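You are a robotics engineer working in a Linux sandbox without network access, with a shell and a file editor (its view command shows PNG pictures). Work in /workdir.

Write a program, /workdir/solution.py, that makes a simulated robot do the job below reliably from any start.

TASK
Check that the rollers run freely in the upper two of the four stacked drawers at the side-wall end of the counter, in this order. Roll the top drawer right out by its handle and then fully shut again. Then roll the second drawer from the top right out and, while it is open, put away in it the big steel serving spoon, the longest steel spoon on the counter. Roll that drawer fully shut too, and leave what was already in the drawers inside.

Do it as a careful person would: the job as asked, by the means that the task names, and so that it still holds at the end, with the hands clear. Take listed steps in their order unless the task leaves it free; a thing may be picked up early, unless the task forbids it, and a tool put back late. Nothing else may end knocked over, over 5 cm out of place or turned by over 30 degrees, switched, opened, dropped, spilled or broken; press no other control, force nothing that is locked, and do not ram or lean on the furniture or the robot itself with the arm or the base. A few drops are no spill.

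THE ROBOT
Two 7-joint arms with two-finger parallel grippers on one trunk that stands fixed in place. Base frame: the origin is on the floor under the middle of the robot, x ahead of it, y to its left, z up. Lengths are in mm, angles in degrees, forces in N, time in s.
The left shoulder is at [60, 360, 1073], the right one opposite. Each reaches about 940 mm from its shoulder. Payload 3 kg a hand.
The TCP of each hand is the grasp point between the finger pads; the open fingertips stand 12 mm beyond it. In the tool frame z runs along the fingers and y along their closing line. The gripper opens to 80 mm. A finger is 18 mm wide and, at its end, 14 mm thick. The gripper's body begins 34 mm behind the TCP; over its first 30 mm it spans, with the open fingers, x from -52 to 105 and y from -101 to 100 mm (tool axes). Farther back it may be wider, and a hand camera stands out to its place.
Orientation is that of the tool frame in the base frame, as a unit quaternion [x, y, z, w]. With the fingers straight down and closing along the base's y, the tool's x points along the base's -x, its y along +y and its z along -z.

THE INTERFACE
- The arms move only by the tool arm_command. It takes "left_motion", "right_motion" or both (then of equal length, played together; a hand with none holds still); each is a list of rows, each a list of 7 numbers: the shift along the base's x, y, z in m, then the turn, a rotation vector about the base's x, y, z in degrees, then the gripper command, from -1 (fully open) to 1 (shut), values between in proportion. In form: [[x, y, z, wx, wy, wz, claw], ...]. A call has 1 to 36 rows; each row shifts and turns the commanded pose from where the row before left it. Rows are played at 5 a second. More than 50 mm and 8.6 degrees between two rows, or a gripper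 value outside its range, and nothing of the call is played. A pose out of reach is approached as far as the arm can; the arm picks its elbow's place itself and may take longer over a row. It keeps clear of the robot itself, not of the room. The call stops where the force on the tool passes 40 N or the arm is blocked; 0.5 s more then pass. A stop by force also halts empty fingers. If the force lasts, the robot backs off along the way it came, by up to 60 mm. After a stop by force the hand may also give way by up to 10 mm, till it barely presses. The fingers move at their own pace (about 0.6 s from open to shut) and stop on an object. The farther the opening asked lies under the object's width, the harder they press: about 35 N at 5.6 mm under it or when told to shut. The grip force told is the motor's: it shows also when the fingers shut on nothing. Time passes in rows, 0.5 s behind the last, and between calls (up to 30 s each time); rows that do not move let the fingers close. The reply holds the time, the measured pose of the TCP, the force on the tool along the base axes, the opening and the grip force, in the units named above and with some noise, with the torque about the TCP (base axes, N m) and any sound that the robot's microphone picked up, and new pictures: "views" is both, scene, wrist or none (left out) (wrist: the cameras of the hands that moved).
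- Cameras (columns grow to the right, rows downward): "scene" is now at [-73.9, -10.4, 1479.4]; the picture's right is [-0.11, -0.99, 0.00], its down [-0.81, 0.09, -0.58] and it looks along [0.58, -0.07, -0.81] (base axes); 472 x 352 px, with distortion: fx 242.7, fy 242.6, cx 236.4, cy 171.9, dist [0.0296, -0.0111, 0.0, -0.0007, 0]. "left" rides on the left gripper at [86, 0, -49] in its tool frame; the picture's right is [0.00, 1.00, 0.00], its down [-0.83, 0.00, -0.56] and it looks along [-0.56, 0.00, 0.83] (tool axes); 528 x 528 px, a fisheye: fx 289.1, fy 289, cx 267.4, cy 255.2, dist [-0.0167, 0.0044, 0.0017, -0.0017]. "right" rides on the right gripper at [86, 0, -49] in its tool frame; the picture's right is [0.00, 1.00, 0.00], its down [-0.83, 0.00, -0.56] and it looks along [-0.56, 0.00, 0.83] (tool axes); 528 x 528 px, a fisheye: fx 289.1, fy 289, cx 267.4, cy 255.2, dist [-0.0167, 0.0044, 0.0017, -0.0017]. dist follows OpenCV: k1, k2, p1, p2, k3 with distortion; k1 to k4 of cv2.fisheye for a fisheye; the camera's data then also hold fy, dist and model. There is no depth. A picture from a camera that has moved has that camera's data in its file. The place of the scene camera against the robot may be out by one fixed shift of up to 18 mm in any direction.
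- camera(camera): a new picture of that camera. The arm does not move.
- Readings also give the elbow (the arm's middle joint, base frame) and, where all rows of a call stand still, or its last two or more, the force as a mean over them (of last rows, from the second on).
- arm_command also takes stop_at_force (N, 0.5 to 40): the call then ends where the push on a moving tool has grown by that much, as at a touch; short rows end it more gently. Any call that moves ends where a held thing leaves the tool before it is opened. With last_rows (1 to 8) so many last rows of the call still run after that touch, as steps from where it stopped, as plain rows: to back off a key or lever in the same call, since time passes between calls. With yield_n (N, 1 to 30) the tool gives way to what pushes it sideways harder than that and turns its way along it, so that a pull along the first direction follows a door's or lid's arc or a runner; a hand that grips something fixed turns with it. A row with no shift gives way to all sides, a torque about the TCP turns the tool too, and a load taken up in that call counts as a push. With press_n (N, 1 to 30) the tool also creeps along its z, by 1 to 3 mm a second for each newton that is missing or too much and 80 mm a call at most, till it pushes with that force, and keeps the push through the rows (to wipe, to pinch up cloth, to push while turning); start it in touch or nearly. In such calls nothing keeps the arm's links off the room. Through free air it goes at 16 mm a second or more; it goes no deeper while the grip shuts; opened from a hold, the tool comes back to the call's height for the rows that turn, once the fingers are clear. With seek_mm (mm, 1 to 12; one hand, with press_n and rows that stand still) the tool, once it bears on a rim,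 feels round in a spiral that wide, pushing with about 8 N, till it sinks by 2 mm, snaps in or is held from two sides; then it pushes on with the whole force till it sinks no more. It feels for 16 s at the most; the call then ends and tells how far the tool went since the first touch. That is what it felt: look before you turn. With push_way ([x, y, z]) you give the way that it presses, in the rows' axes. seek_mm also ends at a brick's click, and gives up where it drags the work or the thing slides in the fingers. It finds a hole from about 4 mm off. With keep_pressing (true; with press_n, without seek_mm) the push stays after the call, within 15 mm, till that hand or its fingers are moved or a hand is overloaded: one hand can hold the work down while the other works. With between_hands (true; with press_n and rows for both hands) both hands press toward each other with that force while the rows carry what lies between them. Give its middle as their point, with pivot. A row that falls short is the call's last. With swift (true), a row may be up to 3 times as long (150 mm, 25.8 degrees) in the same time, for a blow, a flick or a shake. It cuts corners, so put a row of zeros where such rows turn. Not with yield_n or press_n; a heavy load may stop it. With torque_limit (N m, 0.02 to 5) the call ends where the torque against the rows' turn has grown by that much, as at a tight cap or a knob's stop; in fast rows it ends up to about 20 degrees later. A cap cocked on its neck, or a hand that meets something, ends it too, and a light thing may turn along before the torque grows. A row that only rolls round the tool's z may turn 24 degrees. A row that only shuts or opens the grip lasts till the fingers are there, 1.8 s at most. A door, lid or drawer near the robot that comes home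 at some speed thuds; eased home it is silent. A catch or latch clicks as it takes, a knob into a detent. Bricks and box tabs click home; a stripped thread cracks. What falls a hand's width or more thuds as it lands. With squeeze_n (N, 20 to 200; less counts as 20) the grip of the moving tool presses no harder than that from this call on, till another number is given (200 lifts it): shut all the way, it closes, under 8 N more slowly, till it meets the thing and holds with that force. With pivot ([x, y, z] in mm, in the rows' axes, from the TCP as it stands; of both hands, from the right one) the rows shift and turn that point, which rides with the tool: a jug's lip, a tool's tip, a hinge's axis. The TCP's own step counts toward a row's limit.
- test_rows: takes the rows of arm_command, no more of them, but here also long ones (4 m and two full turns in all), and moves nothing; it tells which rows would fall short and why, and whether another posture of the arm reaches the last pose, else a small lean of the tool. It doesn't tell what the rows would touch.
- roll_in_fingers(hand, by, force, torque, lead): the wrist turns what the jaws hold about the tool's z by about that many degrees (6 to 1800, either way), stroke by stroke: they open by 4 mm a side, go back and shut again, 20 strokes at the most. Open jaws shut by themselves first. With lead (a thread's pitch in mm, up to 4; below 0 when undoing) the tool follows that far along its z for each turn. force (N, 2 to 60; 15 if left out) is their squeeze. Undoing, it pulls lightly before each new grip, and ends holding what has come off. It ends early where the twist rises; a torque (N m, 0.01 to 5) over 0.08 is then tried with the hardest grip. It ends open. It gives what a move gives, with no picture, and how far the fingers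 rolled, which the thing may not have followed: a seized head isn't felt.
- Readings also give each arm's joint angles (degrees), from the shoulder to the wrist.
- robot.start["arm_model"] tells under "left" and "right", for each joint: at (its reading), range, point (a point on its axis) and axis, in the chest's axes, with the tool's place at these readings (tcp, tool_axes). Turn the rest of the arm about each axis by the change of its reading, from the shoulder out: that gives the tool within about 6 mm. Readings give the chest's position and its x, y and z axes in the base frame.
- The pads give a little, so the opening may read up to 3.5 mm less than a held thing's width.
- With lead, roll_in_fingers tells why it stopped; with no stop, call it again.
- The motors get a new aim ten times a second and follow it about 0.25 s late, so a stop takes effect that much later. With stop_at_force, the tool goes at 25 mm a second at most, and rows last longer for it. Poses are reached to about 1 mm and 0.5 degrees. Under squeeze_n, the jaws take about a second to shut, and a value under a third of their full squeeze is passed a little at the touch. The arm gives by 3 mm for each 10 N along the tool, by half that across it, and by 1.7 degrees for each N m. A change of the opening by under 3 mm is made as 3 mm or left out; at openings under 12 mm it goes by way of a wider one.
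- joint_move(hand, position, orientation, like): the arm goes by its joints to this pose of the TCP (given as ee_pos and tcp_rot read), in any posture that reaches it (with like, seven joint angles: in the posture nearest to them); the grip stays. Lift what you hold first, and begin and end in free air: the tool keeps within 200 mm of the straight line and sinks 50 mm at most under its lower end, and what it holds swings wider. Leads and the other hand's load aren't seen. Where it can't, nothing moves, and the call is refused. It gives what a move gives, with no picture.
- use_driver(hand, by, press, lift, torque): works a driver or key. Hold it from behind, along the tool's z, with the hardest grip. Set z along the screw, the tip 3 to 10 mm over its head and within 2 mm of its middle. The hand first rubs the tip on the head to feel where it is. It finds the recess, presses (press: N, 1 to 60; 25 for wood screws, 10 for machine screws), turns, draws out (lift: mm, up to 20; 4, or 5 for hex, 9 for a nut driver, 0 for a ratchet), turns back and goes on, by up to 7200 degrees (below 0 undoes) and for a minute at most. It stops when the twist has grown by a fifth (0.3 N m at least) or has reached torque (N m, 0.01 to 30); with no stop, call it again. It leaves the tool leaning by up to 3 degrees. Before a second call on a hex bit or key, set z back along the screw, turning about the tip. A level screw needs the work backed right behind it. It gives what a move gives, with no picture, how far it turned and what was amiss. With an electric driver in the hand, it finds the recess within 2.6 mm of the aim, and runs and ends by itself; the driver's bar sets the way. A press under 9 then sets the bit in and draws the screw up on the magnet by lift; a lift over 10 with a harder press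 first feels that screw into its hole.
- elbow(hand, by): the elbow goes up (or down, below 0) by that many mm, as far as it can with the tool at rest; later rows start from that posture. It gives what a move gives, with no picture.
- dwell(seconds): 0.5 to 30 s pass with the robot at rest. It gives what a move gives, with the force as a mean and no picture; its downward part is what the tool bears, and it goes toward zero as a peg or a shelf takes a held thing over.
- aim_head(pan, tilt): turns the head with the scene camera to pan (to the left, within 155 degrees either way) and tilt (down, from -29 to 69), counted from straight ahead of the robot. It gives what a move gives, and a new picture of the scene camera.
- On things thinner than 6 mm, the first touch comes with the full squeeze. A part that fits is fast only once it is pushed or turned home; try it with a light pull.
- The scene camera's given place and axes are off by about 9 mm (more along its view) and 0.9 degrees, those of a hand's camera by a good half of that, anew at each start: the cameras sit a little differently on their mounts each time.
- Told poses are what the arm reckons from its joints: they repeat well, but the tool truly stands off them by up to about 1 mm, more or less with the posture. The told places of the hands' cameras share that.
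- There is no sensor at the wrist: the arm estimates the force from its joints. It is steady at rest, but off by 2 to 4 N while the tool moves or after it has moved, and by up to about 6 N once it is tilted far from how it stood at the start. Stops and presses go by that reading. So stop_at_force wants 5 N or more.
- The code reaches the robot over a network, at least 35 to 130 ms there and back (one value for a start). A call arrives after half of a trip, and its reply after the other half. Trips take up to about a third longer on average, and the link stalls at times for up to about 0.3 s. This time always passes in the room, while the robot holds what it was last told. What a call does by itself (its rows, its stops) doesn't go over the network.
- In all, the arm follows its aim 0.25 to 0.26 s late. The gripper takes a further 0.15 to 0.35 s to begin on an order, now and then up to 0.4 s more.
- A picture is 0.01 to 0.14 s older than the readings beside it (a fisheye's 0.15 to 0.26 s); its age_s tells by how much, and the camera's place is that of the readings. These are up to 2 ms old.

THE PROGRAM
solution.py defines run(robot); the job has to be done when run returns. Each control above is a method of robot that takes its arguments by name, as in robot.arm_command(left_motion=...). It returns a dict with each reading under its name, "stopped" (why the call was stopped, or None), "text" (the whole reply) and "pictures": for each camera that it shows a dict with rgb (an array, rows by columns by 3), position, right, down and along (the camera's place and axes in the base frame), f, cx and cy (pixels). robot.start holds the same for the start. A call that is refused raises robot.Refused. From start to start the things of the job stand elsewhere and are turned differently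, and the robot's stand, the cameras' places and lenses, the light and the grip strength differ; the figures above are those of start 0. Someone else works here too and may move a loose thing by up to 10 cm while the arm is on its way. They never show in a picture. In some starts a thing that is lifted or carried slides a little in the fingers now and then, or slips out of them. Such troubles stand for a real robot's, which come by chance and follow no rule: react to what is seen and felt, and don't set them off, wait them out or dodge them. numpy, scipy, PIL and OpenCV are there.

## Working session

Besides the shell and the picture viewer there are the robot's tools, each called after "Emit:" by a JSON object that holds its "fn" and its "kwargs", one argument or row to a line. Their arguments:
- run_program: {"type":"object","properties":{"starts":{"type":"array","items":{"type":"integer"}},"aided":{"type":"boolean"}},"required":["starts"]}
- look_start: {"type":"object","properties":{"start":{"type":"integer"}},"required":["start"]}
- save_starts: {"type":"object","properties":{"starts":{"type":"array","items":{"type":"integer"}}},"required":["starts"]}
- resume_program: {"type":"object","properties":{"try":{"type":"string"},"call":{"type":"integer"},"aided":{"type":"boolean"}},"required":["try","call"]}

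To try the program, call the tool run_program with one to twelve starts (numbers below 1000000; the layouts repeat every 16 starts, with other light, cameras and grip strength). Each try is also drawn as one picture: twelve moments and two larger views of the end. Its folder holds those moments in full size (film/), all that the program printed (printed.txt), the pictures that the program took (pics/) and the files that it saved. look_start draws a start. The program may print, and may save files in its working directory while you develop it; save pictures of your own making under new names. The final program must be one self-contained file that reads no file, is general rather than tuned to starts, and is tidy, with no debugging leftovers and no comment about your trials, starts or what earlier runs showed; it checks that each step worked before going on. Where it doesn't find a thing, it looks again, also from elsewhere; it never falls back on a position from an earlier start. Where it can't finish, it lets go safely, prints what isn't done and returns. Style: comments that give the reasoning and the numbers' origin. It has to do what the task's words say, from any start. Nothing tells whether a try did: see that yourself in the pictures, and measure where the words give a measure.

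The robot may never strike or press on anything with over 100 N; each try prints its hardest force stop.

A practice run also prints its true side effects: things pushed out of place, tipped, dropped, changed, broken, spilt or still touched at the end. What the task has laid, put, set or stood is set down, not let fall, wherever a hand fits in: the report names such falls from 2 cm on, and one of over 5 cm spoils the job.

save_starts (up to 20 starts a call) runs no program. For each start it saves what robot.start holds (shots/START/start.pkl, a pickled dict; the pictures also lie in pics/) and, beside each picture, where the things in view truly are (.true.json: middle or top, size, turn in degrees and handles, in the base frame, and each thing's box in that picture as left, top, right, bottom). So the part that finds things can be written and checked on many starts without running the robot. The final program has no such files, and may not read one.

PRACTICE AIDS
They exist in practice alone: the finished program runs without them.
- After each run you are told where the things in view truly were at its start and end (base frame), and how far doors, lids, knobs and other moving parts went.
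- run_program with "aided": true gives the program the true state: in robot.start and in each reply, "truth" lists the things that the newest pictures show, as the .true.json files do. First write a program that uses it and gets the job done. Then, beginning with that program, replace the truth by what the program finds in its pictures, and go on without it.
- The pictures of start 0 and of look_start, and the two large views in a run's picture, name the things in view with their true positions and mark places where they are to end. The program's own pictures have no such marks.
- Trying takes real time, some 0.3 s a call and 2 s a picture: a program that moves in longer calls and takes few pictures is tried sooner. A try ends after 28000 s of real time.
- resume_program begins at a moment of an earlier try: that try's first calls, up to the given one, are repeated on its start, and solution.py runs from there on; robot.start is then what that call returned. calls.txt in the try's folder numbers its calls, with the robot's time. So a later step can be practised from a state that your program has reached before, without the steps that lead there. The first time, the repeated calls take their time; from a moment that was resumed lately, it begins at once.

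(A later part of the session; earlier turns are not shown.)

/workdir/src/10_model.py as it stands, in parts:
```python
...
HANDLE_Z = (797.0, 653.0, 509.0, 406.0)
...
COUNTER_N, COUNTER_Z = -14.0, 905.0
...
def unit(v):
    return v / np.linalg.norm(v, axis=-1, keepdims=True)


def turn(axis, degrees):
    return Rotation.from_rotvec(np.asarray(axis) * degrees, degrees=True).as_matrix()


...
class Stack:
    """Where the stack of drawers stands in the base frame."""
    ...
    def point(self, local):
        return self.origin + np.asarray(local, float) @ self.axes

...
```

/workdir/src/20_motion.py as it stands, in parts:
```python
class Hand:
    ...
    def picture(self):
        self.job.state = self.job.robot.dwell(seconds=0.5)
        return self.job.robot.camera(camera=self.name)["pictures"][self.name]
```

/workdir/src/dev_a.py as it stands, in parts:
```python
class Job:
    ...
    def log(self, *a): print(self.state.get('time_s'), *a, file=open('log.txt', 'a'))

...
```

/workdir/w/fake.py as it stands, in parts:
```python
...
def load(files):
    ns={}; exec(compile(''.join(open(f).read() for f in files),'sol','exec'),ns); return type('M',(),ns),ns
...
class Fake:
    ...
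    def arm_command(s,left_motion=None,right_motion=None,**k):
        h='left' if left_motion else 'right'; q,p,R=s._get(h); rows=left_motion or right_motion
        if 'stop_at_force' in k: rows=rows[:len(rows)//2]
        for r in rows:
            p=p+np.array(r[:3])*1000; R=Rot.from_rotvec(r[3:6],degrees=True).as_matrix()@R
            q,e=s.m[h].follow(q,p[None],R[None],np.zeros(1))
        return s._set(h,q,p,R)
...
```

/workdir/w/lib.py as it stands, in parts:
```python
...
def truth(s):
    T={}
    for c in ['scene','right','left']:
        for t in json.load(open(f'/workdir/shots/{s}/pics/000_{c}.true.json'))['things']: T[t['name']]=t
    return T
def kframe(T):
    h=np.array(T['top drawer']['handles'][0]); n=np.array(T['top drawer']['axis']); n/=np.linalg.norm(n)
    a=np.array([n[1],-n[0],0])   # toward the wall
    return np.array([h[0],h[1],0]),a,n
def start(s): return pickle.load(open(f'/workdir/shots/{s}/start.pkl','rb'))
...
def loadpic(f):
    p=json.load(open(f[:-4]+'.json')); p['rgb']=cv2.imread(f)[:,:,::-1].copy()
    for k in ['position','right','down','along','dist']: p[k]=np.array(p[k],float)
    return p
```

View /workdir/w/o.png

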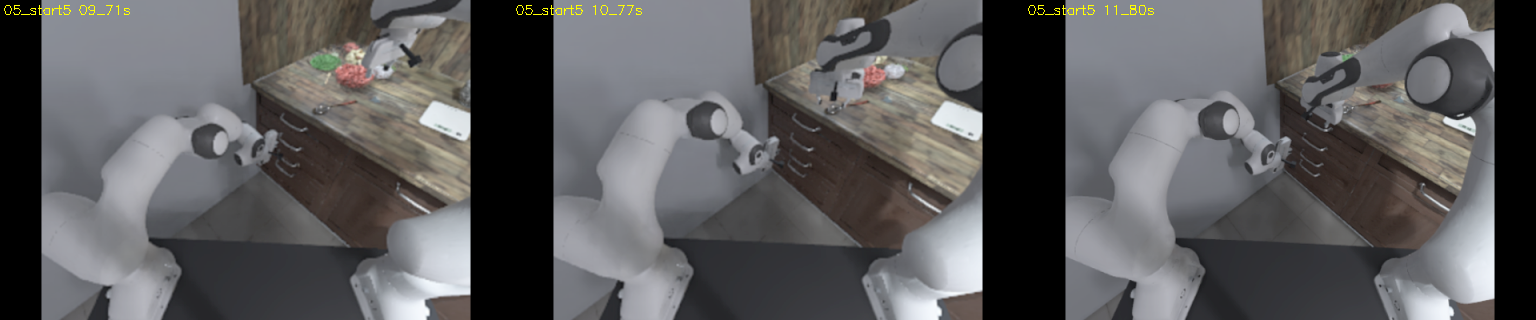

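```bash
cd /workdir; cat > solution.py <<'E'
import numpy as np
def run(robot):
    n=np.array([-1,1,0])/2**.5; a=np.array([1,1,0])/2**.5; A=np.stack([a,n,[0,0,1]])
    p0=np.array(robot.start['left_ee_pos'])
    def show(r): print(r['time_s'],(A@(np.array(r['left_ee_pos'])-p0)).round(1),(A@r['left_contact_force']).round(1),r['left_gripper_width'],r['left_grasp_force'],r['stopped'],r.get('heard'))
    show(robot.start)
    for i in range(12):
        show(robot.arm_command(left_motion=[[*(n*0.001),0,0,0,1]]*2+[[0]*6+[1]]*2))
E
```

```text
(no output)
```

Emit:
{"fn": "resume_program", "kwargs": {
  "try": "runs/005_start5",
  "call": 42
}}

```text
start 5: the program ran to its end; ended at 86 s after 12 calls; force stops 1, the hardest at 40 N; side effects: drawers drawer3 is still touched; picture: runs/006_start5/film.png
truly, at the start (base frame, mm): top drawer middle [912.0, -292.0, 779.0], slid to 0.0 (shut 0.0, open 475.0); second drawer middle [912.0, -292.0, 635.0], slid to 0.0 (shut 0.0, open 475.0); serving spoon middle [737.0, -317.0, 916.0], turned 119.0 degrees
truly, at the end (base frame, mm): top drawer middle [912.0, -292.0, 779.0], slid to -0.0 (shut 0.0, open 475.0); second drawer middle [899.0, -279.0, 635.0], slid to 18.4 (shut 0.0, open 475.0); serving spoon middle [737.0, -317.0, 916.0], turned 119.0 degrees; third drawer middle [912.0, -292.0, 491.0], slid to 0.0 (shut 0.0, open 475.0); carrot dish middle [985.0, -452.0, 937.0], turned -135.0 degrees; small wooden spoon middle [1012.0, -330.0, 909.0], turned -22.0 degrees; kitchen scale middle [658.0, -771.0, 914.0], turned -132.0 degrees
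truly, parts that move: top drawer slides from 0 (shut) to 475 (open) mm: 0 at the start, 0 to 475 on the way, -0 at the end; second drawer slides from 0 (shut) to 475 (open) mm: 0 at the start, 0 to 18.4 on the way, 18.4 at the end; kitchen scale tare button slides from 0 (shut) to 2 (open) mm: -0 at the start, -0 to -0 on the way, -0 at the end; third drawer slides from 0 (shut) to 475 (open) mm: 0 at the start, 0 to 0 on the way, 0 at the end
70.0 [0. 0. 0.] [1.3 2.8 1.1] 11.5 31.0 stopped in row 1 (left hand): the force on the tool passed its limit at 40 N (the readings are from after the stop); the commanded pose is now the measured one None
71.0 [0.4 0.5 0.1] [1.7 0.3 0.6] 11.5 30.9 stopped in row 1 (left hand): the held thing left the tool; the commanded pose is now the measured one None
72.4 [0.4 0.8 0.1] [ 2.1 -3.6  0.4] 11.5 31.0 None None
73.8 [0.5 2.1 0.2] [ 3.5 -7.4  0.7] 11.5 31.1 None None
75.2 [0.6 2.9 0.2] [  3.2 -10.8   1. ] 11.5 30.9 None None
76.6 [0.4 4.5 0.1] [  4.  -12.2   1.3] 11.5 31.1 None None
78.0 [0.6 7.2 0.3] [  3.8 -10.3   1.4] 11.5 31.2 None None
79.3 [0.2 8.7 0.4] [ 4.1 -9.5  1.5] 11.5 30.9 None None
80.7 [ 0.4 10.7  0.3] [ 3.  -9.   1.2] 11.5 31.2 None None
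82.1 [ 0.2 13.6  0.4] [ 4.  -6.9  0.9] 11.5 31.3 None None
83.4 [-0.  15.7  0.4] [ 3.5 -3.8  0.8] 11.5 31.2 None None
84.8 [ 0.  17.5  0.2] [ 2.8 -4.9  0. ] 11.5 30.6 None None
86.2 [ 0.4 19.9  0.4] [ 2.1 -3.7  0. ] 11.5 30.9 None None
```

```bash
cd /workdir; cat > solution.py <<'E'
import numpy as np
from scipy.spatial.transform import Rotation as Rot
def run(robot):
    n=np.array([-1,1,0])/2**.5; a=np.array([1,1,0])/2**.5; A=np.stack([a,n,[0,0,1]])
    p0=np.array([738,-118,653.]); S=[robot.start]
    print((A@Rot.from_quat(robot.start['left_tcp_rot']).as_matrix()).round(2))
    def show(r,t=''): S[0]=r; print(t,(A@(np.array(r['left_ee_pos'])-p0)).round(1),(A@r['left_contact_force']).round(1),r['left_gripper_width'],r['left_grasp_force'],(r['stopped'] or '')[28:60],r.get('heard',''))
    def to(p,g,k,t='',**kw):
        d=p0+np.array(p)@A-S[0]['left_ee_pos']
        show(robot.arm_command(left_motion=[[*(d/k/1000),0,0,0,g]]*k+[[0]*6+[g]]*2,**kw),t)
    def g(c,t=''): show(robot.arm_command(left_motion=[[0]*6+[c]]*5),t)
    g(1); to((20,40,0),1,5); to((20,0,0),1,20,'touch',stop_at_force=6); to((20,40,0),1,5)
    g(0.4)
    for d in (9,6,3,0,-3,-6,-10):
        to((20,d,0),0.4,5,'at'); g(1,'grip'); to((20,d+24,0),1,6,'pull');to((20,d-1,0),1,6,'push'); g(0.4)
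E
```

```text
(no output)
```

Emit:
{"fn": "resume_program", "kwargs": {
  "try": "runs/005_start5",
  "call": 40
}}

```text
start 5: the program ran to its end; ended at 152 s after 40 calls; force stops 2, the hardest at 40 N; side effects: drawers drawer3 is still touched; picture: runs/007_start5/film.png
truly, at the start (base frame, mm): top drawer middle [912.0, -292.0, 779.0], slid to 0.0 (shut 0.0, open 475.0); second drawer middle [912.0, -292.0, 635.0], slid to 0.0 (shut 0.0, open 475.0); serving spoon middle [737.0, -317.0, 916.0], turned 119.0 degrees
truly, at the end (base frame, mm): top drawer middle [912.0, -292.0, 779.0], slid to -0.0 (shut 0.0, open 475.0); second drawer middle [902.0, -282.0, 635.0], slid to 14.3 (shut 0.0, open 475.0); serving spoon middle [737.0, -317.0, 916.0], turned 119.0 degrees; third drawer middle [912.0, -292.0, 491.0], slid to 0.0 (shut 0.0, open 475.0); carrot dish middle [985.0, -452.0, 937.0], turned -135.0 degrees; small wooden spoon middle [1012.0, -330.0, 909.0], turned -22.0 degrees; kitchen scale middle [658.0, -771.0, 914.0], turned -132.0 degrees
truly, parts that move: top drawer slides from 0 (shut) to 475 (open) mm: 0 at the start, 0 to 475 on the way, -0 at the end; second drawer slides from 0 (shut) to 475 (open) mm: 0 at the start, 0 to 27.1 on the way, 14.3 at the end; kitchen scale tare button slides from 0 (shut) to 2 (open) mm: -0 at the start, -0 to -0 on the way, -0 at the end; third drawer slides from 0 (shut) to 475 (open) mm: 0 at the start, 0 to 0 on the way, 0 at the end
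[[-1.    0.    0.  ]
 [-0.    0.28 -0.96]
 [-0.   -0.96 -0.28]]
 [45.4 76.2  1.2] [2.5 0.8 0.5] 0.0 22.6  
 [19.9 40.4  0.1] [ 2.2  1.1 -0.1] 0.0 23.0  
touch [19.6 19.2 -0.5] [2.1 3.  0.8] 0.0 22.7 ): the force on the tool changed 
 [20.4 40.2  0.8] [1.6 0.8 0.3] 0.0 23.1  
 [20.4 40.2  0.8] [1.6 0.8 0.3] 24.1 0.0  
at [20.4  8.6 -0.6] [1.6 1.9 0.5] 24.1 0.1  
grip [19.7  7.   2.5] [0.4 4.2 5.5] 11.5 30.9  
pull [19.6 29.3  2.6] [ 0.5 -4.   6.2] 11.5 30.7  
push [19.7  8.8  2.4] [-1.6  0.1  9.9] 11.5 30.8  
 [19.7  8.5  2.5] [ 1.9  2.3 -0.6] 24.4 0.1  
at [21.4  9.1 -4. ] [1.1 3.  6.4] 25.2 2.5  click
grip [21.4  5.8  2.2] [0.9 2.2 0.4] 11.5 31.1 : the force on the tool passed i 
pull [21.6  8.1  2.8] [ 2.   0.1 -1.7] 11.1 31.6 : the held thing left the tool;  
push [21.6  7.9  2.8] [ 0.1 17.7  9.8] 11.1 31.6  
 [21.7  8.   2.8] [ 2.2  1.2 -1.7] 24.1 0.1  
at [18.4 -0.1 -3.1] [ 2.1  0.8 -1.2] 24.1 0.0  
grip [18.5 -1.3  0. ] [1.5 1.1 4.2] 11.5 31.1  
pull [18.4 25.6  0.3] [ 0.6 -5.4  2.7] 11.5 31.2  
push [18.5  2.4  0.1] [-2.5 -2.6  3.7] 11.5 30.9  
 [18.4  2.4  0.1] [ 1.8  1.  -0.1] 24.4 0.1  click
at [23.4  1.9 -3.1] [2.4 1.6 0.1] 24.4 0.0  
grip [23.3  0.1  0.7] [0.6 3.3 4.8] 11.5 31.6  
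pull [23.  23.3  0.7] [ 7.5 -4.5  1.6] 11.5 31.3  
push [23.2  1.3  0.5] [12.7  2.3  5.2] 11.5 31.0  click
 [23.3  1.2  0.5] [ 1.9  1.9 -1.2] 24.4 0.2  
at [13.6 -2.8 -5.1] [ 2.8  1.1 -0.5] 24.4 0.3  
grip [13.6 -4.9 -1.1] [1.7 0.6 5.3] 11.5 31.0  
pull [13.3 19.4 -1.2] [-8.9 -5.8  4. ] 11.5 31.0  
push [13.9 -3.1 -1.1] [-21.5  -2.4   2.7] 11.5 31.1  
 [12.8 -3.3 -1.4] [1.6 1.4 0. ] 24.1 0.1  click
at [32.8 -2.7 -0.9] [ 0.6  0.9 -0.4] 24.1 0.1  
grip [32.8 -2.8 -0.3] [ 1.1 -0.6  2.2] 11.5 30.7  
pull [32.6 17.9  0. ] [24.  -5.  -0.1] 11.1 30.9  
push [30.8  7.1 -0.1] [ 3.  -3.  -0.4] 11.1 31.2 : the force on the tool passed i 
 [30.8  6.9  0. ] [1.7 1.3 0. ] 24.1 0.1  
at [20.1 -8.3  0.9] [3.1 1.3 0.2] 24.1 0.1  
grip [19.9 -8.3  0.8] [2.8 0.9 0.4] 0.0 22.9  
pull [19.3 11.7 -1.5] [ 1.6 -2.3 -1.4] 0.0 22.6  
push [22.4 -7.1 -1.4] [ 5.6  4.9 -5.3] 0.0 23.1  
 [22.8 -6.5 -2.9] [ 2.1  3.5 -5.1] 23.7 0.0
```

```bash
cd /workdir; cat > solution.py <<'E'
import numpy as np
from scipy.spatial.transform import Rotation as Rot
def run(robot):
    n=np.array([-1,1,0])/2**.5; a=np.array([1,1,0])/2**.5; A=np.stack([a,n,[0,0,1]])
    p0=np.array([738,-118,653.]); S=[robot.start]; R0=Rot.from_quat(robot.start['left_tcp_rot'])
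    def show(r,t=''): S[0]=r; print(t,r['time_s'],(A@(np.array(r['left_ee_pos'])-p0)).round(1),(A@(Rot.from_quat(r['left_tcp_rot'])*R0.inv()).as_rotvec(degrees=True)).round(1),(A@r['left_contact_force']).round(0),r['left_gripper_width'],r['text'].split('head pan')[1].split('\n',1)[1:])
    def by(d,g,k,t='',**kw): show(robot.arm_command(left_motion=[[*(np.array(d)@A/k/1000),0,0,0,g]]*k,**kw),t)
    by((-25,-70,4),0.4,10,'at')
    by((0,0,0),1,8,'grip',yield_n=6)
    by((0,0,0),1,2,'still')
    by((0.4,20,0),1,8,'pull',yield_n=8)
    by((8,400,0),1,30,'pull',yield_n=8)
    by((2,100,0),1,20,'pull',yield_n=8,stop_at_force=15)
    by((-9,-450,0),1,30,'push',yield_n=8)
    by((-1,-50,0),1,10,'push',yield_n=8,stop_at_force=15)
    by((0,0,0),0.4,4,'open')
    by((0,30,0),0.4,4,'back')
E
```

```text
(no output)
```

Emit:
{"fn": "resume_program", "kwargs": {
  "try": "runs/005_start5",
  "call": 40
}}

```text
start 5: the program ran to its end; ended at 97 s after 10 calls; force stops 0; side effects: none; picture: runs/008_start5/film.png
truly, at the start (base frame, mm): top drawer middle [912.0, -292.0, 779.0], slid to 0.0 (shut 0.0, open 475.0); second drawer middle [912.0, -292.0, 635.0], slid to 0.0 (shut 0.0, open 475.0); serving spoon middle [737.0, -317.0, 916.0], turned 119.0 degrees
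truly, at the end (base frame, mm): top drawer middle [912.0, -292.0, 779.0], slid to -0.0 (shut 0.0, open 475.0); second drawer middle [912.0, -292.0, 635.0], slid to 0.0 (shut 0.0, open 475.0); serving spoon middle [737.0, -317.0, 916.0], turned 119.0 degrees; third drawer middle [912.0, -292.0, 491.0], slid to 0.0 (shut 0.0, open 475.0); carrot dish middle [985.0, -452.0, 937.0], turned -135.0 degrees; small wooden spoon middle [1012.0, -330.0, 909.0], turned -22.0 degrees; kitchen scale middle [658.0, -771.0, 914.0], turned -132.0 degrees
truly, parts that move: top drawer slides from 0 (shut) to 475 (open) mm: 0 at the start, 0 to 0 on the way, -0 at the end; second drawer slides from 0 (shut) to 475 (open) mm: 0 at the start, 0 to 474.4 on the way, 0 at the end; third drawer slides from 0 (shut) to 475 (open) mm: 0 at the start, 0 to 0 on the way, 0 at the end
at 69.7 [21.1  6.1  4.6] [ 0.1  0.  -0. ] [3. 2. 1.] 24.1 []
grip 72.2 [21.1  7.2  2.8] [ 0.3 -0.6 -0.2] [2. 4. 0.] 11.5 []
still 73.2 [21.1  7.2  2.8] [ 0.3 -0.6 -0.2] [2. 4. 0.] 11.5 []
pull 75.4 [20.9 23.3  2.7] [ 0.4 -0.8 -0.3] [ 2. -6. -4.] 11.1 []
pull 81.9 [ 20.9 422.6   2.4] [-0.4 -1.3  0.8] [-4. -1. -4.] 11.1 []
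pull 85.4 [ 20.9 481.8   2.5] [-0.9 -1.4  1.4] [-1.  4. -2.] 11.1 ["stopped in row 15 (left hand): the force on the tool changed by as much as was asked; the commanded pose now lies on the row's line, as far along as the tool got"]
push 92.0 [20.4 32.9  2.8] [-0.6 -1.5  2.5] [ 7.  3. -1.] 11.1 []
push 93.9 [20.5  7.4  2.6] [-0.5 -1.7  2.6] [ 2.  3. -1.] 11.5 ["heard: click\nstopped in row 7 (left hand): the force on the tool changed by as much as was asked; the commanded pose now lies on the row's line, as far along as the tool got"]
open 95.7 [20.5  7.4  2.5] [-0.5 -1.7  2.6] [ 2.  1. -1.] 24.4 []
back 97.0 [20.  37.7  2.9] [-0.5 -1.7  2.6] [ 2.  0. -1.] 24.4 []
```

```bash
cd /workdir; cat > src/30_view.py <<'E'


class View:
    """A picture with its camera; mounts holds the correction found for each camera's seat."""

    def __init__(self, name, picture, state, mounts):
        self.name, self.picture, self.mounts = name, picture, mounts
        self.told = np.array([picture[key] for key in ("right", "down", "along")], float)
        self.rgb = np.asarray(picture["rgb"], np.float32)
        # Logarithms turn brightness and colour cast, which vary, into plain offsets.
        self.light = np.log(self.rgb.mean(2) + 8)
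        self.tool = None
        if name != "scene":
            self.tool = (np.array(state[f"{name}_ee_pos"], float),
                         Rotation.from_quat(state[f"{name}_tcp_rot"]).as_matrix(),
                         float(state[f"{name}_gripper_width"]))

    def pose(self, mount=None):
        """The camera's place and axes; a mount is a shift (mm) and a turn (degrees) in its own axes."""
        mount = self.mounts[self.name] if mount is None else mount
        return self.picture["position"] + mount[:3] @ self.told, turn(mount[3:], 1).T @ self.told

    def sample(self, image, points, smooth=cv2.INTER_LINEAR):
        """The image's values at points of the base frame, and which of them are in sight."""
        eye, axes = self.pose()
        x, y, z = np.moveaxis((points - eye) @ axes.T, -1, 0)
        k, fisheye = self.picture["dist"], self.picture["model"] == "fisheye"
        off_axis = np.arctan2(np.hypot(x, y), z)
        if fisheye:
            scale = off_axis * np.polyval([k[3], k[2], k[1], k[0], 1], off_axis ** 2) / (np.hypot(x, y) + 1e-9)
            u, v = x * scale, y * scale
        else:
            x, y = x / np.maximum(z, 1), y / np.maximum(z, 1)
            r2 = x * x + y * y
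            scale = np.polyval([k[4], k[1], k[0], 1], r2)
            u = x * scale + 2 * k[2] * x * y + k[3] * (r2 + 2 * x * x)
            v = y * scale + 2 * k[3] * x * y + k[2] * (r2 + 2 * y * y)
        column = np.clip(self.picture["cx"] + self.picture["f"] * u, -9, 9999).astype(np.float32)
        row = np.clip(self.picture["cy"] + self.picture["fy"] * v, -9, 9999).astype(np.float32)
        height, width = self.light.shape
        # The fisheye's image circle ends a little beyond 1 rad from its axis.
        seen = (off_axis < 1.0) & (column > 1) & (column < width - 2) & (row > 1) & (row < height - 2)
        if self.tool:
            seen &= ~self._behind_hand(eye, points)
        return cv2.remap(image, column, row, smooth, borderMode=cv2.BORDER_REPLICATE), seen

    def _behind_hand(self, eye, points):
        """Whether the sight line meets a finger or the gripper's body, with 6 mm to spare."""
        tcp, axes, opening = self.tool
        eye, points = (eye - tcp) @ axes, (points - tcp) @ axes
        hidden = np.zeros(points.shape[:-1], bool)
        for face in (15, -15):
            share = (eye[0] - face) / np.maximum(eye[0] - points[..., 0], 1e-3)
            _, y, z = np.moveaxis(eye + share[..., None] * (points - eye), -1, 0)
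            aside = np.abs(y) - opening / 2
            hidden |= (share < 1) & ((z < -27) | ((z < 18) & (aside > -6) & (aside < 32)))
        return hidden


def plane(stack_or_none, first, second, z):
    """A level grid of points, in the stack's axes or, without one, in the base frame."""
    points = np.stack([*np.meshgrid(first, second), np.full((len(second), len(first)), z)], -1)
    return stack_or_none.point(points) if stack_or_none else points
E
cat > src/40_stack.py <<'E'


def handle_line():
    """Points (a, n) on a handle's middle line, 8 mm apart, and its direction at each."""
    corners = np.array([(0, 0), (30, -0.5), (55, -2), (66, -6), (73, -15), (76, -26)], float)
    corners = np.concatenate([corners[:0:-1] * (-1, 1), corners])
    run = np.concatenate([[0], np.cumsum(np.linalg.norm(np.diff(corners, axis=0), axis=1))])
    steps = np.linspace(0, run[-1], 23)
    line = np.stack([np.interp(steps, run, column) for column in corners.T], 1)
    return line, unit(np.gradient(line, axis=0))


def search_stack(views):
    """Where in reach four light handles stand one over another on a dark ground, and how clearly.

    Each picture is laid onto the four handles' levels. Only the stack's handles fall on one
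    spot in all four, so a level's vote is capped and no single handle can win.
    """
    cell = 5.0
    xs, ys = np.arange(0, 1250, cell), np.arange(-1100, 1100, cell)
    levels = np.zeros((len(HANDLE_Z), len(ys), len(xs)), np.float32)
    for view in views:
        # Wider than a bar appears from this far: 3 px to the head, up to 8 px to a hand.
        size = 7 if view.name == "scene" else 15
        ridge = cv2.morphologyEx(cv2.GaussianBlur(view.light, (0, 0), 0.7), cv2.MORPH_TOPHAT, np.ones((size, size)))
        ridge = np.minimum(ridge, 0.8) * (1.0 if view.name == "scene" else 0.5)
        for level, z in zip(levels, HANDLE_Z):
            values, seen = view.sample(ridge, plane(None, xs, ys, z))
            level += values * seen
    best, (line, _) = (-np.inf, None), handle_line()
    for heading in np.radians(np.arange(0, 360, 4)):
        stack, kernel = Stack(0, 0, heading), np.zeros((51, 51), np.float32)
        for beside, weight in ((0, 1.0), (-28, -0.5), (28, -0.5)):
            cells = np.round(stack.point(np.c_[line + (0, beside), 0 * line[:, 0]])[:, :2] / cell).astype(int) + 25
            np.add.at(kernel, (cells[:, 1], cells[:, 0]), weight / len(line))
        kernel = cv2.GaussianBlur(kernel, (0, 0), 1.0)
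        score = sum(np.sqrt(np.maximum(cv2.filter2D(level, -1, kernel), 0) + 0.02) - np.sqrt(0.02) for level in levels)
        # The robot stands in front of the drawers, not in the cupboard.
        score[xs * stack.n[0] + ys[:, None] * stack.n[1] > -250] = 0
        row, column = np.unravel_index(np.argmax(score), score.shape)
        if score[row, column] > best[0]:
            best = score[row, column], Stack(xs[column], ys[row], heading)
    return best


def sight_handles(view, stack, slid, reach):
    """Finds the handles within reach (mm) of where they are expected in a view.

    Returns, for each point found, its place in the stack's axes and the plane of sight that
    holds the bar there, as a normal in the camera's axes.
    """
    line, way = handle_line()
    local = np.concatenate([np.c_[line + (0, out), np.full(len(line), z)] for z, out in zip(HANDLE_Z, (*slid, 0, 0))])
    points, way = stack.point(local), np.tile(way, (len(HANDLE_Z), 1)) @ stack.axes[:2]
    eye, axes = view.pose()
    across = np.cross(way, unit(points - eye))
    offsets = np.arange(-reach - 14, reach + 14.1, 0.5)
    strips = points[:, None] + offsets[:, None] * unit(across)[:, None]
    profile, seen = view.sample(view.light, strips)
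    # Glints are cut off, so that the bar's outline counts and not where the lamp is.
    profile = np.minimum(profile, np.percentile(profile, 30, axis=1, keepdims=True) + 0.7)
    inside = ndimage.uniform_filter1d(profile, 22, axis=1)  # the bar is 11 mm thick
    flank = ndimage.uniform_filter1d(profile, 10, axis=1)
    contrast = (inside - (np.roll(flank, 18, 1) + np.roll(flank, -18, 1)) / 2)[:, 28:-28]
    peak = np.argmax(contrast, 1)
    found = strips[np.arange(len(points)), peak + 28]
    under_counter = stack.local(eye + (points - eye) * ((COUNTER_Z - eye[2]) / (points - eye)[:, 2:]))[:, 1] < COUNTER_N + 5
    good = ((contrast.max(1) > 0.15) & (peak > 0) & (peak < contrast.shape[1] - 1) & seen[np.arange(len(points)), peak + 28]
            & (np.linalg.norm(across, axis=1) > 0.4) & ~(under_counter & (eye[2] > COUNTER_Z)))
    return local[good], unit(np.cross(way, found - eye))[good] @ axes.T


def fit_stack(views, stack, mounts):
    """Fits the stack's place and the cameras' mounts to all (view, slid) pairs together.

    A mount's error turns with the hand and the stack does not, so views from hands that are
    turned differently tell the two apart. Returns the stack and the points found per view.
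    """
    names = sorted({view.name for view, _ in views})
    # How far a mount may be out along one axis, in mm and degrees, from the robot's data sheet.
    spread = np.concatenate([[12, 12, 14, 0.7, 0.7, 0.7] if name == "scene" else [3, 3, 4, 0.35, 0.35, 0.35] for name in names])
    for reach in (24, 14, 8, 6):
        sightings = [sight_handles(view, stack, slid, reach) for view, slid in views]

        def misses(x):
            trial, trial_mounts = Stack(*x[:3]), dict(zip(names, x[3:].reshape(-1, 6)))
            parts = [x[3:] / spread, (x[:3] - stack.place) / (50, 50, 0.2)]
            for (view, _), (local, normals) in zip(views, sightings):
                eye, axes = view.pose(trial_mounts[view.name])
                rays = (trial.point(local) - eye) @ axes.T
                # Shading shifts a bar's seeming middle by a mm or two, blur by a pixel.
                noise = np.hypot(1.5, np.linalg.norm(rays, axis=1) / view.picture["f"])
                miss = (rays * normals).sum(1) / noise
                parts.append(np.sign(miss) * np.sqrt(np.log1p(miss ** 2)))  # strays count little
            return np.concatenate(parts)

        first = np.concatenate([stack.place, *(mounts[name] for name in names)])
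        x = optimize.least_squares(misses, first, x_scale=np.r_[5, 5, 0.02, spread], max_nfev=25).x
        stack = Stack(*x[:3])
        mounts.update(zip(names, x[3:].reshape(-1, 6)))
    return stack, [len(local) for local, _ in sightings]
E
cat >> w/fake.py <<'E'
def sview(ns,S,name,mounts): return ns['View'](name,S['pictures'][name],S,mounts)
def fview(ns,f,mounts,width=80):
    """view from a saved picture; tool pose from the nominal mount"""
    p=loadpic(f); name=f[:-4].split('_')[-1]; st={}
    if name!='scene':
        C=np.array([p['right'],p['down'],p['along']]).T; M=np.array([[0,1,0],[-.8264,0,-.563],[-.563,0,.8264]]).T
        R=Rot.from_matrix(C@M.T).as_matrix(); st={name+'_ee_pos':p['position']-R@[86,0,-49],name+'_tcp_rot':Rot.from_matrix(R).as_quat(),name+'_gripper_width':width}
    return ns['View'](name,p,st,mounts)
def zm(): return {k:np.zeros(6) for k in('scene','left','right')}
def tstack(ns,k):
    o,a,n=kframe(truth(k%16)); return ns['Stack'](*(o+1.5*n)[:2],np.arctan2(n[1],n[0]))
def err(st,T): return np.r_[T.local(st.origin)[:2],np.degrees((st.place[2]-T.place[2]+np.pi)%(2*np.pi)-np.pi)].round(1)
E
cat > w/t_coarse.py <<'E'
from fake import *
import time,os
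M,ns=load(['../src/10_model.py','../src/30_view.py','../src/40_stack.py']); np.set_printoptions(linewidth=200,suppress=True)
for k in sorted(map(int,os.listdir('../shots'))):
    S=start(k); m=zm(); V=[sview(ns,S,c,m) for c in m]; T=tstack(ns,k); t0=time.time()
    sc,st=ns['search_stack'](V); t1=time.time(); s2,cnt=ns['fit_stack']([(v,(0,0)) for v in V],st,m)
    print(k,'%.2f'%sc,err(st,T),err(s2,T),cnt,'%.1f %.1f'%(t1-t0,time.time()-t1))
E
cd w; python3 t_coarse.py
```

```text
0 2.84 [-10.6  -9.3   5. ] [-3.4 -1.6  0.1] [90, 91, 83] 5.0 0.3
1 2.59 [-11.3  -1.5   5. ] [-5.8  0.6 -0.2] [91, 89, 86] 4.9 0.2
2 2.50 [-20.5   2.    5. ] [-7.3 -4.9  0.3] [87, 92, 70] 4.9 0.3
3 3.01 [-11.3   5.6   5. ] [0.7 4.6 1.2] [90, 89, 87] 4.8 0.2
4 2.55 [-11.3  -1.5   5. ] [ 5.2 -8.4  0. ] [89, 90, 28] 4.8 0.3
5 2.19 [ 21.2 -46.8   5. ] [ 48.  -40.5   0.7] [92, 14, 42] 4.7 0.4
6 2.69 [24.  -1.5 -3. ] [-2.7  5.2 -0.6] [92, 91, 67] 4.1 0.4
7 2.28 [ 17.  -16.5  10. ] [  4.8 -20.8   0.3] [89, 91, 45] 5.2 0.6
8 2.86 [-7.8 -5.   5. ] [-1.3 -3.4  0. ] [87, 91, 87] 5.3 0.3
9 2.53 [-2.1 -2.2  5. ] [-1.8  5.5 -0.6] [90, 90, 73] 5.1 0.4
10 1.79 [-11.3  33.9   5. ] [-12.8  29.9   0.6] [89, 37, 33] 4.9 0.4
11 2.31 [  6.4 -12.1   5. ] [ 2.6 -3.6  0.2] [92, 89, 29] 4.8 0.4
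12 2.45 [0.7 9.1 5. ] [2.8 2.1 1.2] [92, 92, 62] 4.8 0.3
13 2.52 [-2.8  5.6  5. ] [-3.6  4.8  0.7] [92, 92, 60] 4.8 0.5
14 2.68 [-14.8 -12.1   5. ] [ 0.6 -3.7 -0.7] [90, 92, 71] 5.2 0.5
15 2.45 [28.3 -5.7 -3. ] [ 4.5 -1.7  0.6] [92, 90, 22] 4.9 0.3
```

```bash
cd /workdir; python3 - <<'E'
s=open('src/40_stack.py').read()
s=s.replace('def search_stack(views):','def search_stack(views, near=None):')
s=s.replace('''    xs, ys = np.arange(0, 1250, cell), np.arange(-1100, 1100, cell)
''','''    xs, ys, headings = np.arange(0, 1250, cell), np.arange(-1100, 1100, cell), np.arange(0, 360, 5)
    if near:
        xs, ys = (np.arange(-220, 220, cell) + middle for middle in near.place[:2])
        headings = np.degrees(near.place[2]) + np.arange(-12, 13, 2)
''').replace("np.radians(np.arange(0, 360, 4))","np.radians(headings)")
s=s.replace('''        # Wider than a bar appears from this far: 3 px to the head, up to 8 px to a hand.
        size = 7 if view.name == "scene" else 15''','''        # Wider than a bar appears: 3 px to the head, up to 12 px to a hand.
        size = 7 if view.name == "scene" else 19''')
s=s.replace('''        def misses(x):
            trial, trial_mounts = Stack(*x[:3]), dict(zip(names, x[3:].reshape(-1, 6)))
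            parts = [x[3:] / spread, (x[:3] - stack.place) / (50, 50, 0.2)]
''','''        def misses(x):
            trial, trial_mounts, parts = Stack(*x[:3]), dict(zip(names, x[3:].reshape(-1, 6))), []
''').replace('''                miss = (rays * normals).sum(1) / noise
                parts.append(np.sign(miss) * np.sqrt(np.log1p(miss ** 2)))  # strays count little
            return np.concatenate(parts)
''','''                parts.append((rays * normals).sum(1) / noise)
            return parts

        def cost(x):
            miss = np.concatenate(misses(x))
            tamed = np.sign(miss) * np.sqrt(np.log1p(miss ** 2))  # strays count little
            return np.concatenate([tamed, x[3:] / spread, (x[:3] - stack.place) / (50, 50, 0.2)])
''').replace("least_squares(misses,","least_squares(cost,").replace("return stack, [len(local) for local, _ in sightings]","return stack, [int((np.abs(miss) < 1).sum()) for miss in misses(x)]").replace("the points found per view","the points that fit per view")
open('src/40_stack.py','w').write(s)
E
cat > w/t_fine.py <<'E'
from fake import *
import time,os,collections
M,ns=load(['../src/10_model.py','../src/30_view.py','../src/40_stack.py']); np.set_printoptions(linewidth=200,suppress=True)
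RES=[]
for k in (0,1,2,5,7,8):
    F=sorted(glob.glob(f'../runs/005_start{k}/pics/*t.png'))[2:]; m=zm(); T=tstack(ns,k)
    idx=[0,1,4,5,6] if k!=7 else [0,1,4,5]
    V=[fview(ns,F[i],m,80 if j<len(idx)-2 else 40) for j,i in enumerate(idx)]
    sc,st=ns['search_stack'](V[:1],ns['Stack'](*(T.place+[40,-30,.1]))); out=['%.2f'%sc,err(st,T)]
    for j in range(1,len(V)+1):
        st,cnt=ns['fit_stack']([(v,(0,0)) for v in V[:j]],st,m); out.append(err(st,T))
    print(k,*out,cnt); print('     ',m['right'].round(1),m['left'].round(1))
    for v in V:
        loc,nr=ns['sight_handles'](v,st,(0,0),6); eye,ax=v.pose(); N=nr@ax
        RES+= [(*l,*(n@st.axes.T),(st.point(l)-eye)@n) for l,n in zip(loc,N)]
RES=np.array(RES); RES=RES[np.abs(RES[:,6])<5]
for z in ns['HANDLE_Z']:
    r=RES[(RES[:,2]==z)&(np.abs(RES[:,0])<45)]; print(z,len(r),np.linalg.lstsq(r[:,4:6],-r[:,6],rcond=None)[0].round(2))
for a in np.unique(np.abs(RES[:,0]).round(1)):
    r=RES[(np.abs(RES[:,0]).round(1)==a)&(RES[:,2]>450)]; A=r[:,3:6]*np.c_[np.sign(r[:,0]+1e-9),np.ones((len(r),2))]
    print(a,r[0,1].round(1),len(r),np.linalg.solve(A.T@A+0.1*np.eye(3),-A.T@r[:,6]).round(1),r[:,6].std().round(1))
E
cd w; python3 t_fine.py
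```

```text
0 1.21 [ 0.   0.  -0.3] [-1.5  0.9  0. ] [-1.8  0.6 -0.1] [-2.   0.4 -0.2] [-0.9  1.1  0. ] [-0.8  0.5  0.1] [76, 86, 91, 35, 64]
      [-0.2  2.3 -3.8 -0.2 -0.1 -0.3] [ 2.5 -0.7 -2.3 -0.1  0.3  0.2]
1 1.27 [-3.5  3.5  3.7] [1.4 3.1 0.1] [ 0.1 -0.4  0.4] [-0.4 -0.5  0.3] [-0.7 -0.9  0.2] [-1.6 -1.   0.1] [91, 89, 91, 45, 65]
      [ 1.1  1.6  4.5 -0.3  0.   0.6] [ 5.2  2.4 -3.  -0.2 -0.1  0. ]
2 1.27 [-10.6   3.5   3.7] [-5.3  2.8 -0.1] [-3.2 -1.6  0.3] [-3.5 -1.6  0.3] [-2.8 -2.1  0.4] [-2.1 -2.1  0.6] [91, 91, 90, 46, 60]
      [ 2.8  0.8  2.  -0.3  0.5  0. ] [ 4.5 -1.8 -3.7 -0.2 -0.   0.1]
5 1.19 [3.5 3.5 3.7] [ 5.   4.7 -0.2] [-0.1  0.1  0.4] [-0.3 -0.   0.6] [-0.1  0.3  0.7] [-0.   0.1  0.7] [88, 87, 90, 30, 50]
      [-0.7  2.3  9.2 -0.  -0.1 -0.2] [ 2.9 -3.8  2.5  0.1  0.   0. ]
7 1.24 [ 5.  -5.   1.7] [ 5.1 -3.6  0.6] [ 0.7 -0.9  0.9] [-0.3 -2.4  0.4] [-0.6 -2.1  0.6] [88, 86, 41, 55]
      [-5.7 -1.   1.8 -0.2 -0.   0.4] [0. 0. 0. 0. 0. 0.]
8 1.19 [-10.6  -3.5   3.7] [-3.8 -2.1 -0.2] [ 0.  -0.5  0.3] [ 0.  -0.5  0.2] [ 0.2 -0.7  0.4] [ 0.7 -0.4  0.6] [89, 91, 92, 28, 64]
      [  1.    0.1 -10.7   0.3   0.2  -0.2] [-0.4 -4.1 10.9 -0.3  0.1 -0.5]
797.0 279 [-0.34 -0.11]
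653.0 317 [0.62 0.22]
509.0 259 [0.36 0.01]
406.0 250 [ 0.19 -0.09]
0.0 0.0 77 [0.  1.3 0. ] 0.8
8.1 -0.1 156 [ 0.   0.9 -0. ] 0.7
16.3 -0.3 156 [0.  0.5 0.1] 0.8
24.4 -0.4 156 [0. 0. 0.] 0.7
32.6 -0.7 155 [-0.  -0.3 -0. ] 0.7
40.7 -1.1 155 [-0.  -0.3  0.2] 0.8
48.8 -1.6 153 [-0.  -0.2  0.3] 0.8
56.8 -2.7 152 [0.  0.  0.4] 1.0
64.5 -5.4 148 [-0.1 -0.2  0.4] 1.0
70.0 -11.1 141 [0.5 0.4 0.8] 1.1
73.9 -18.1 134 [0.2 0.1 0.3] 1.1
76.0 -26.0 123 [-0.1 -0.  -0.6] 1.4
```

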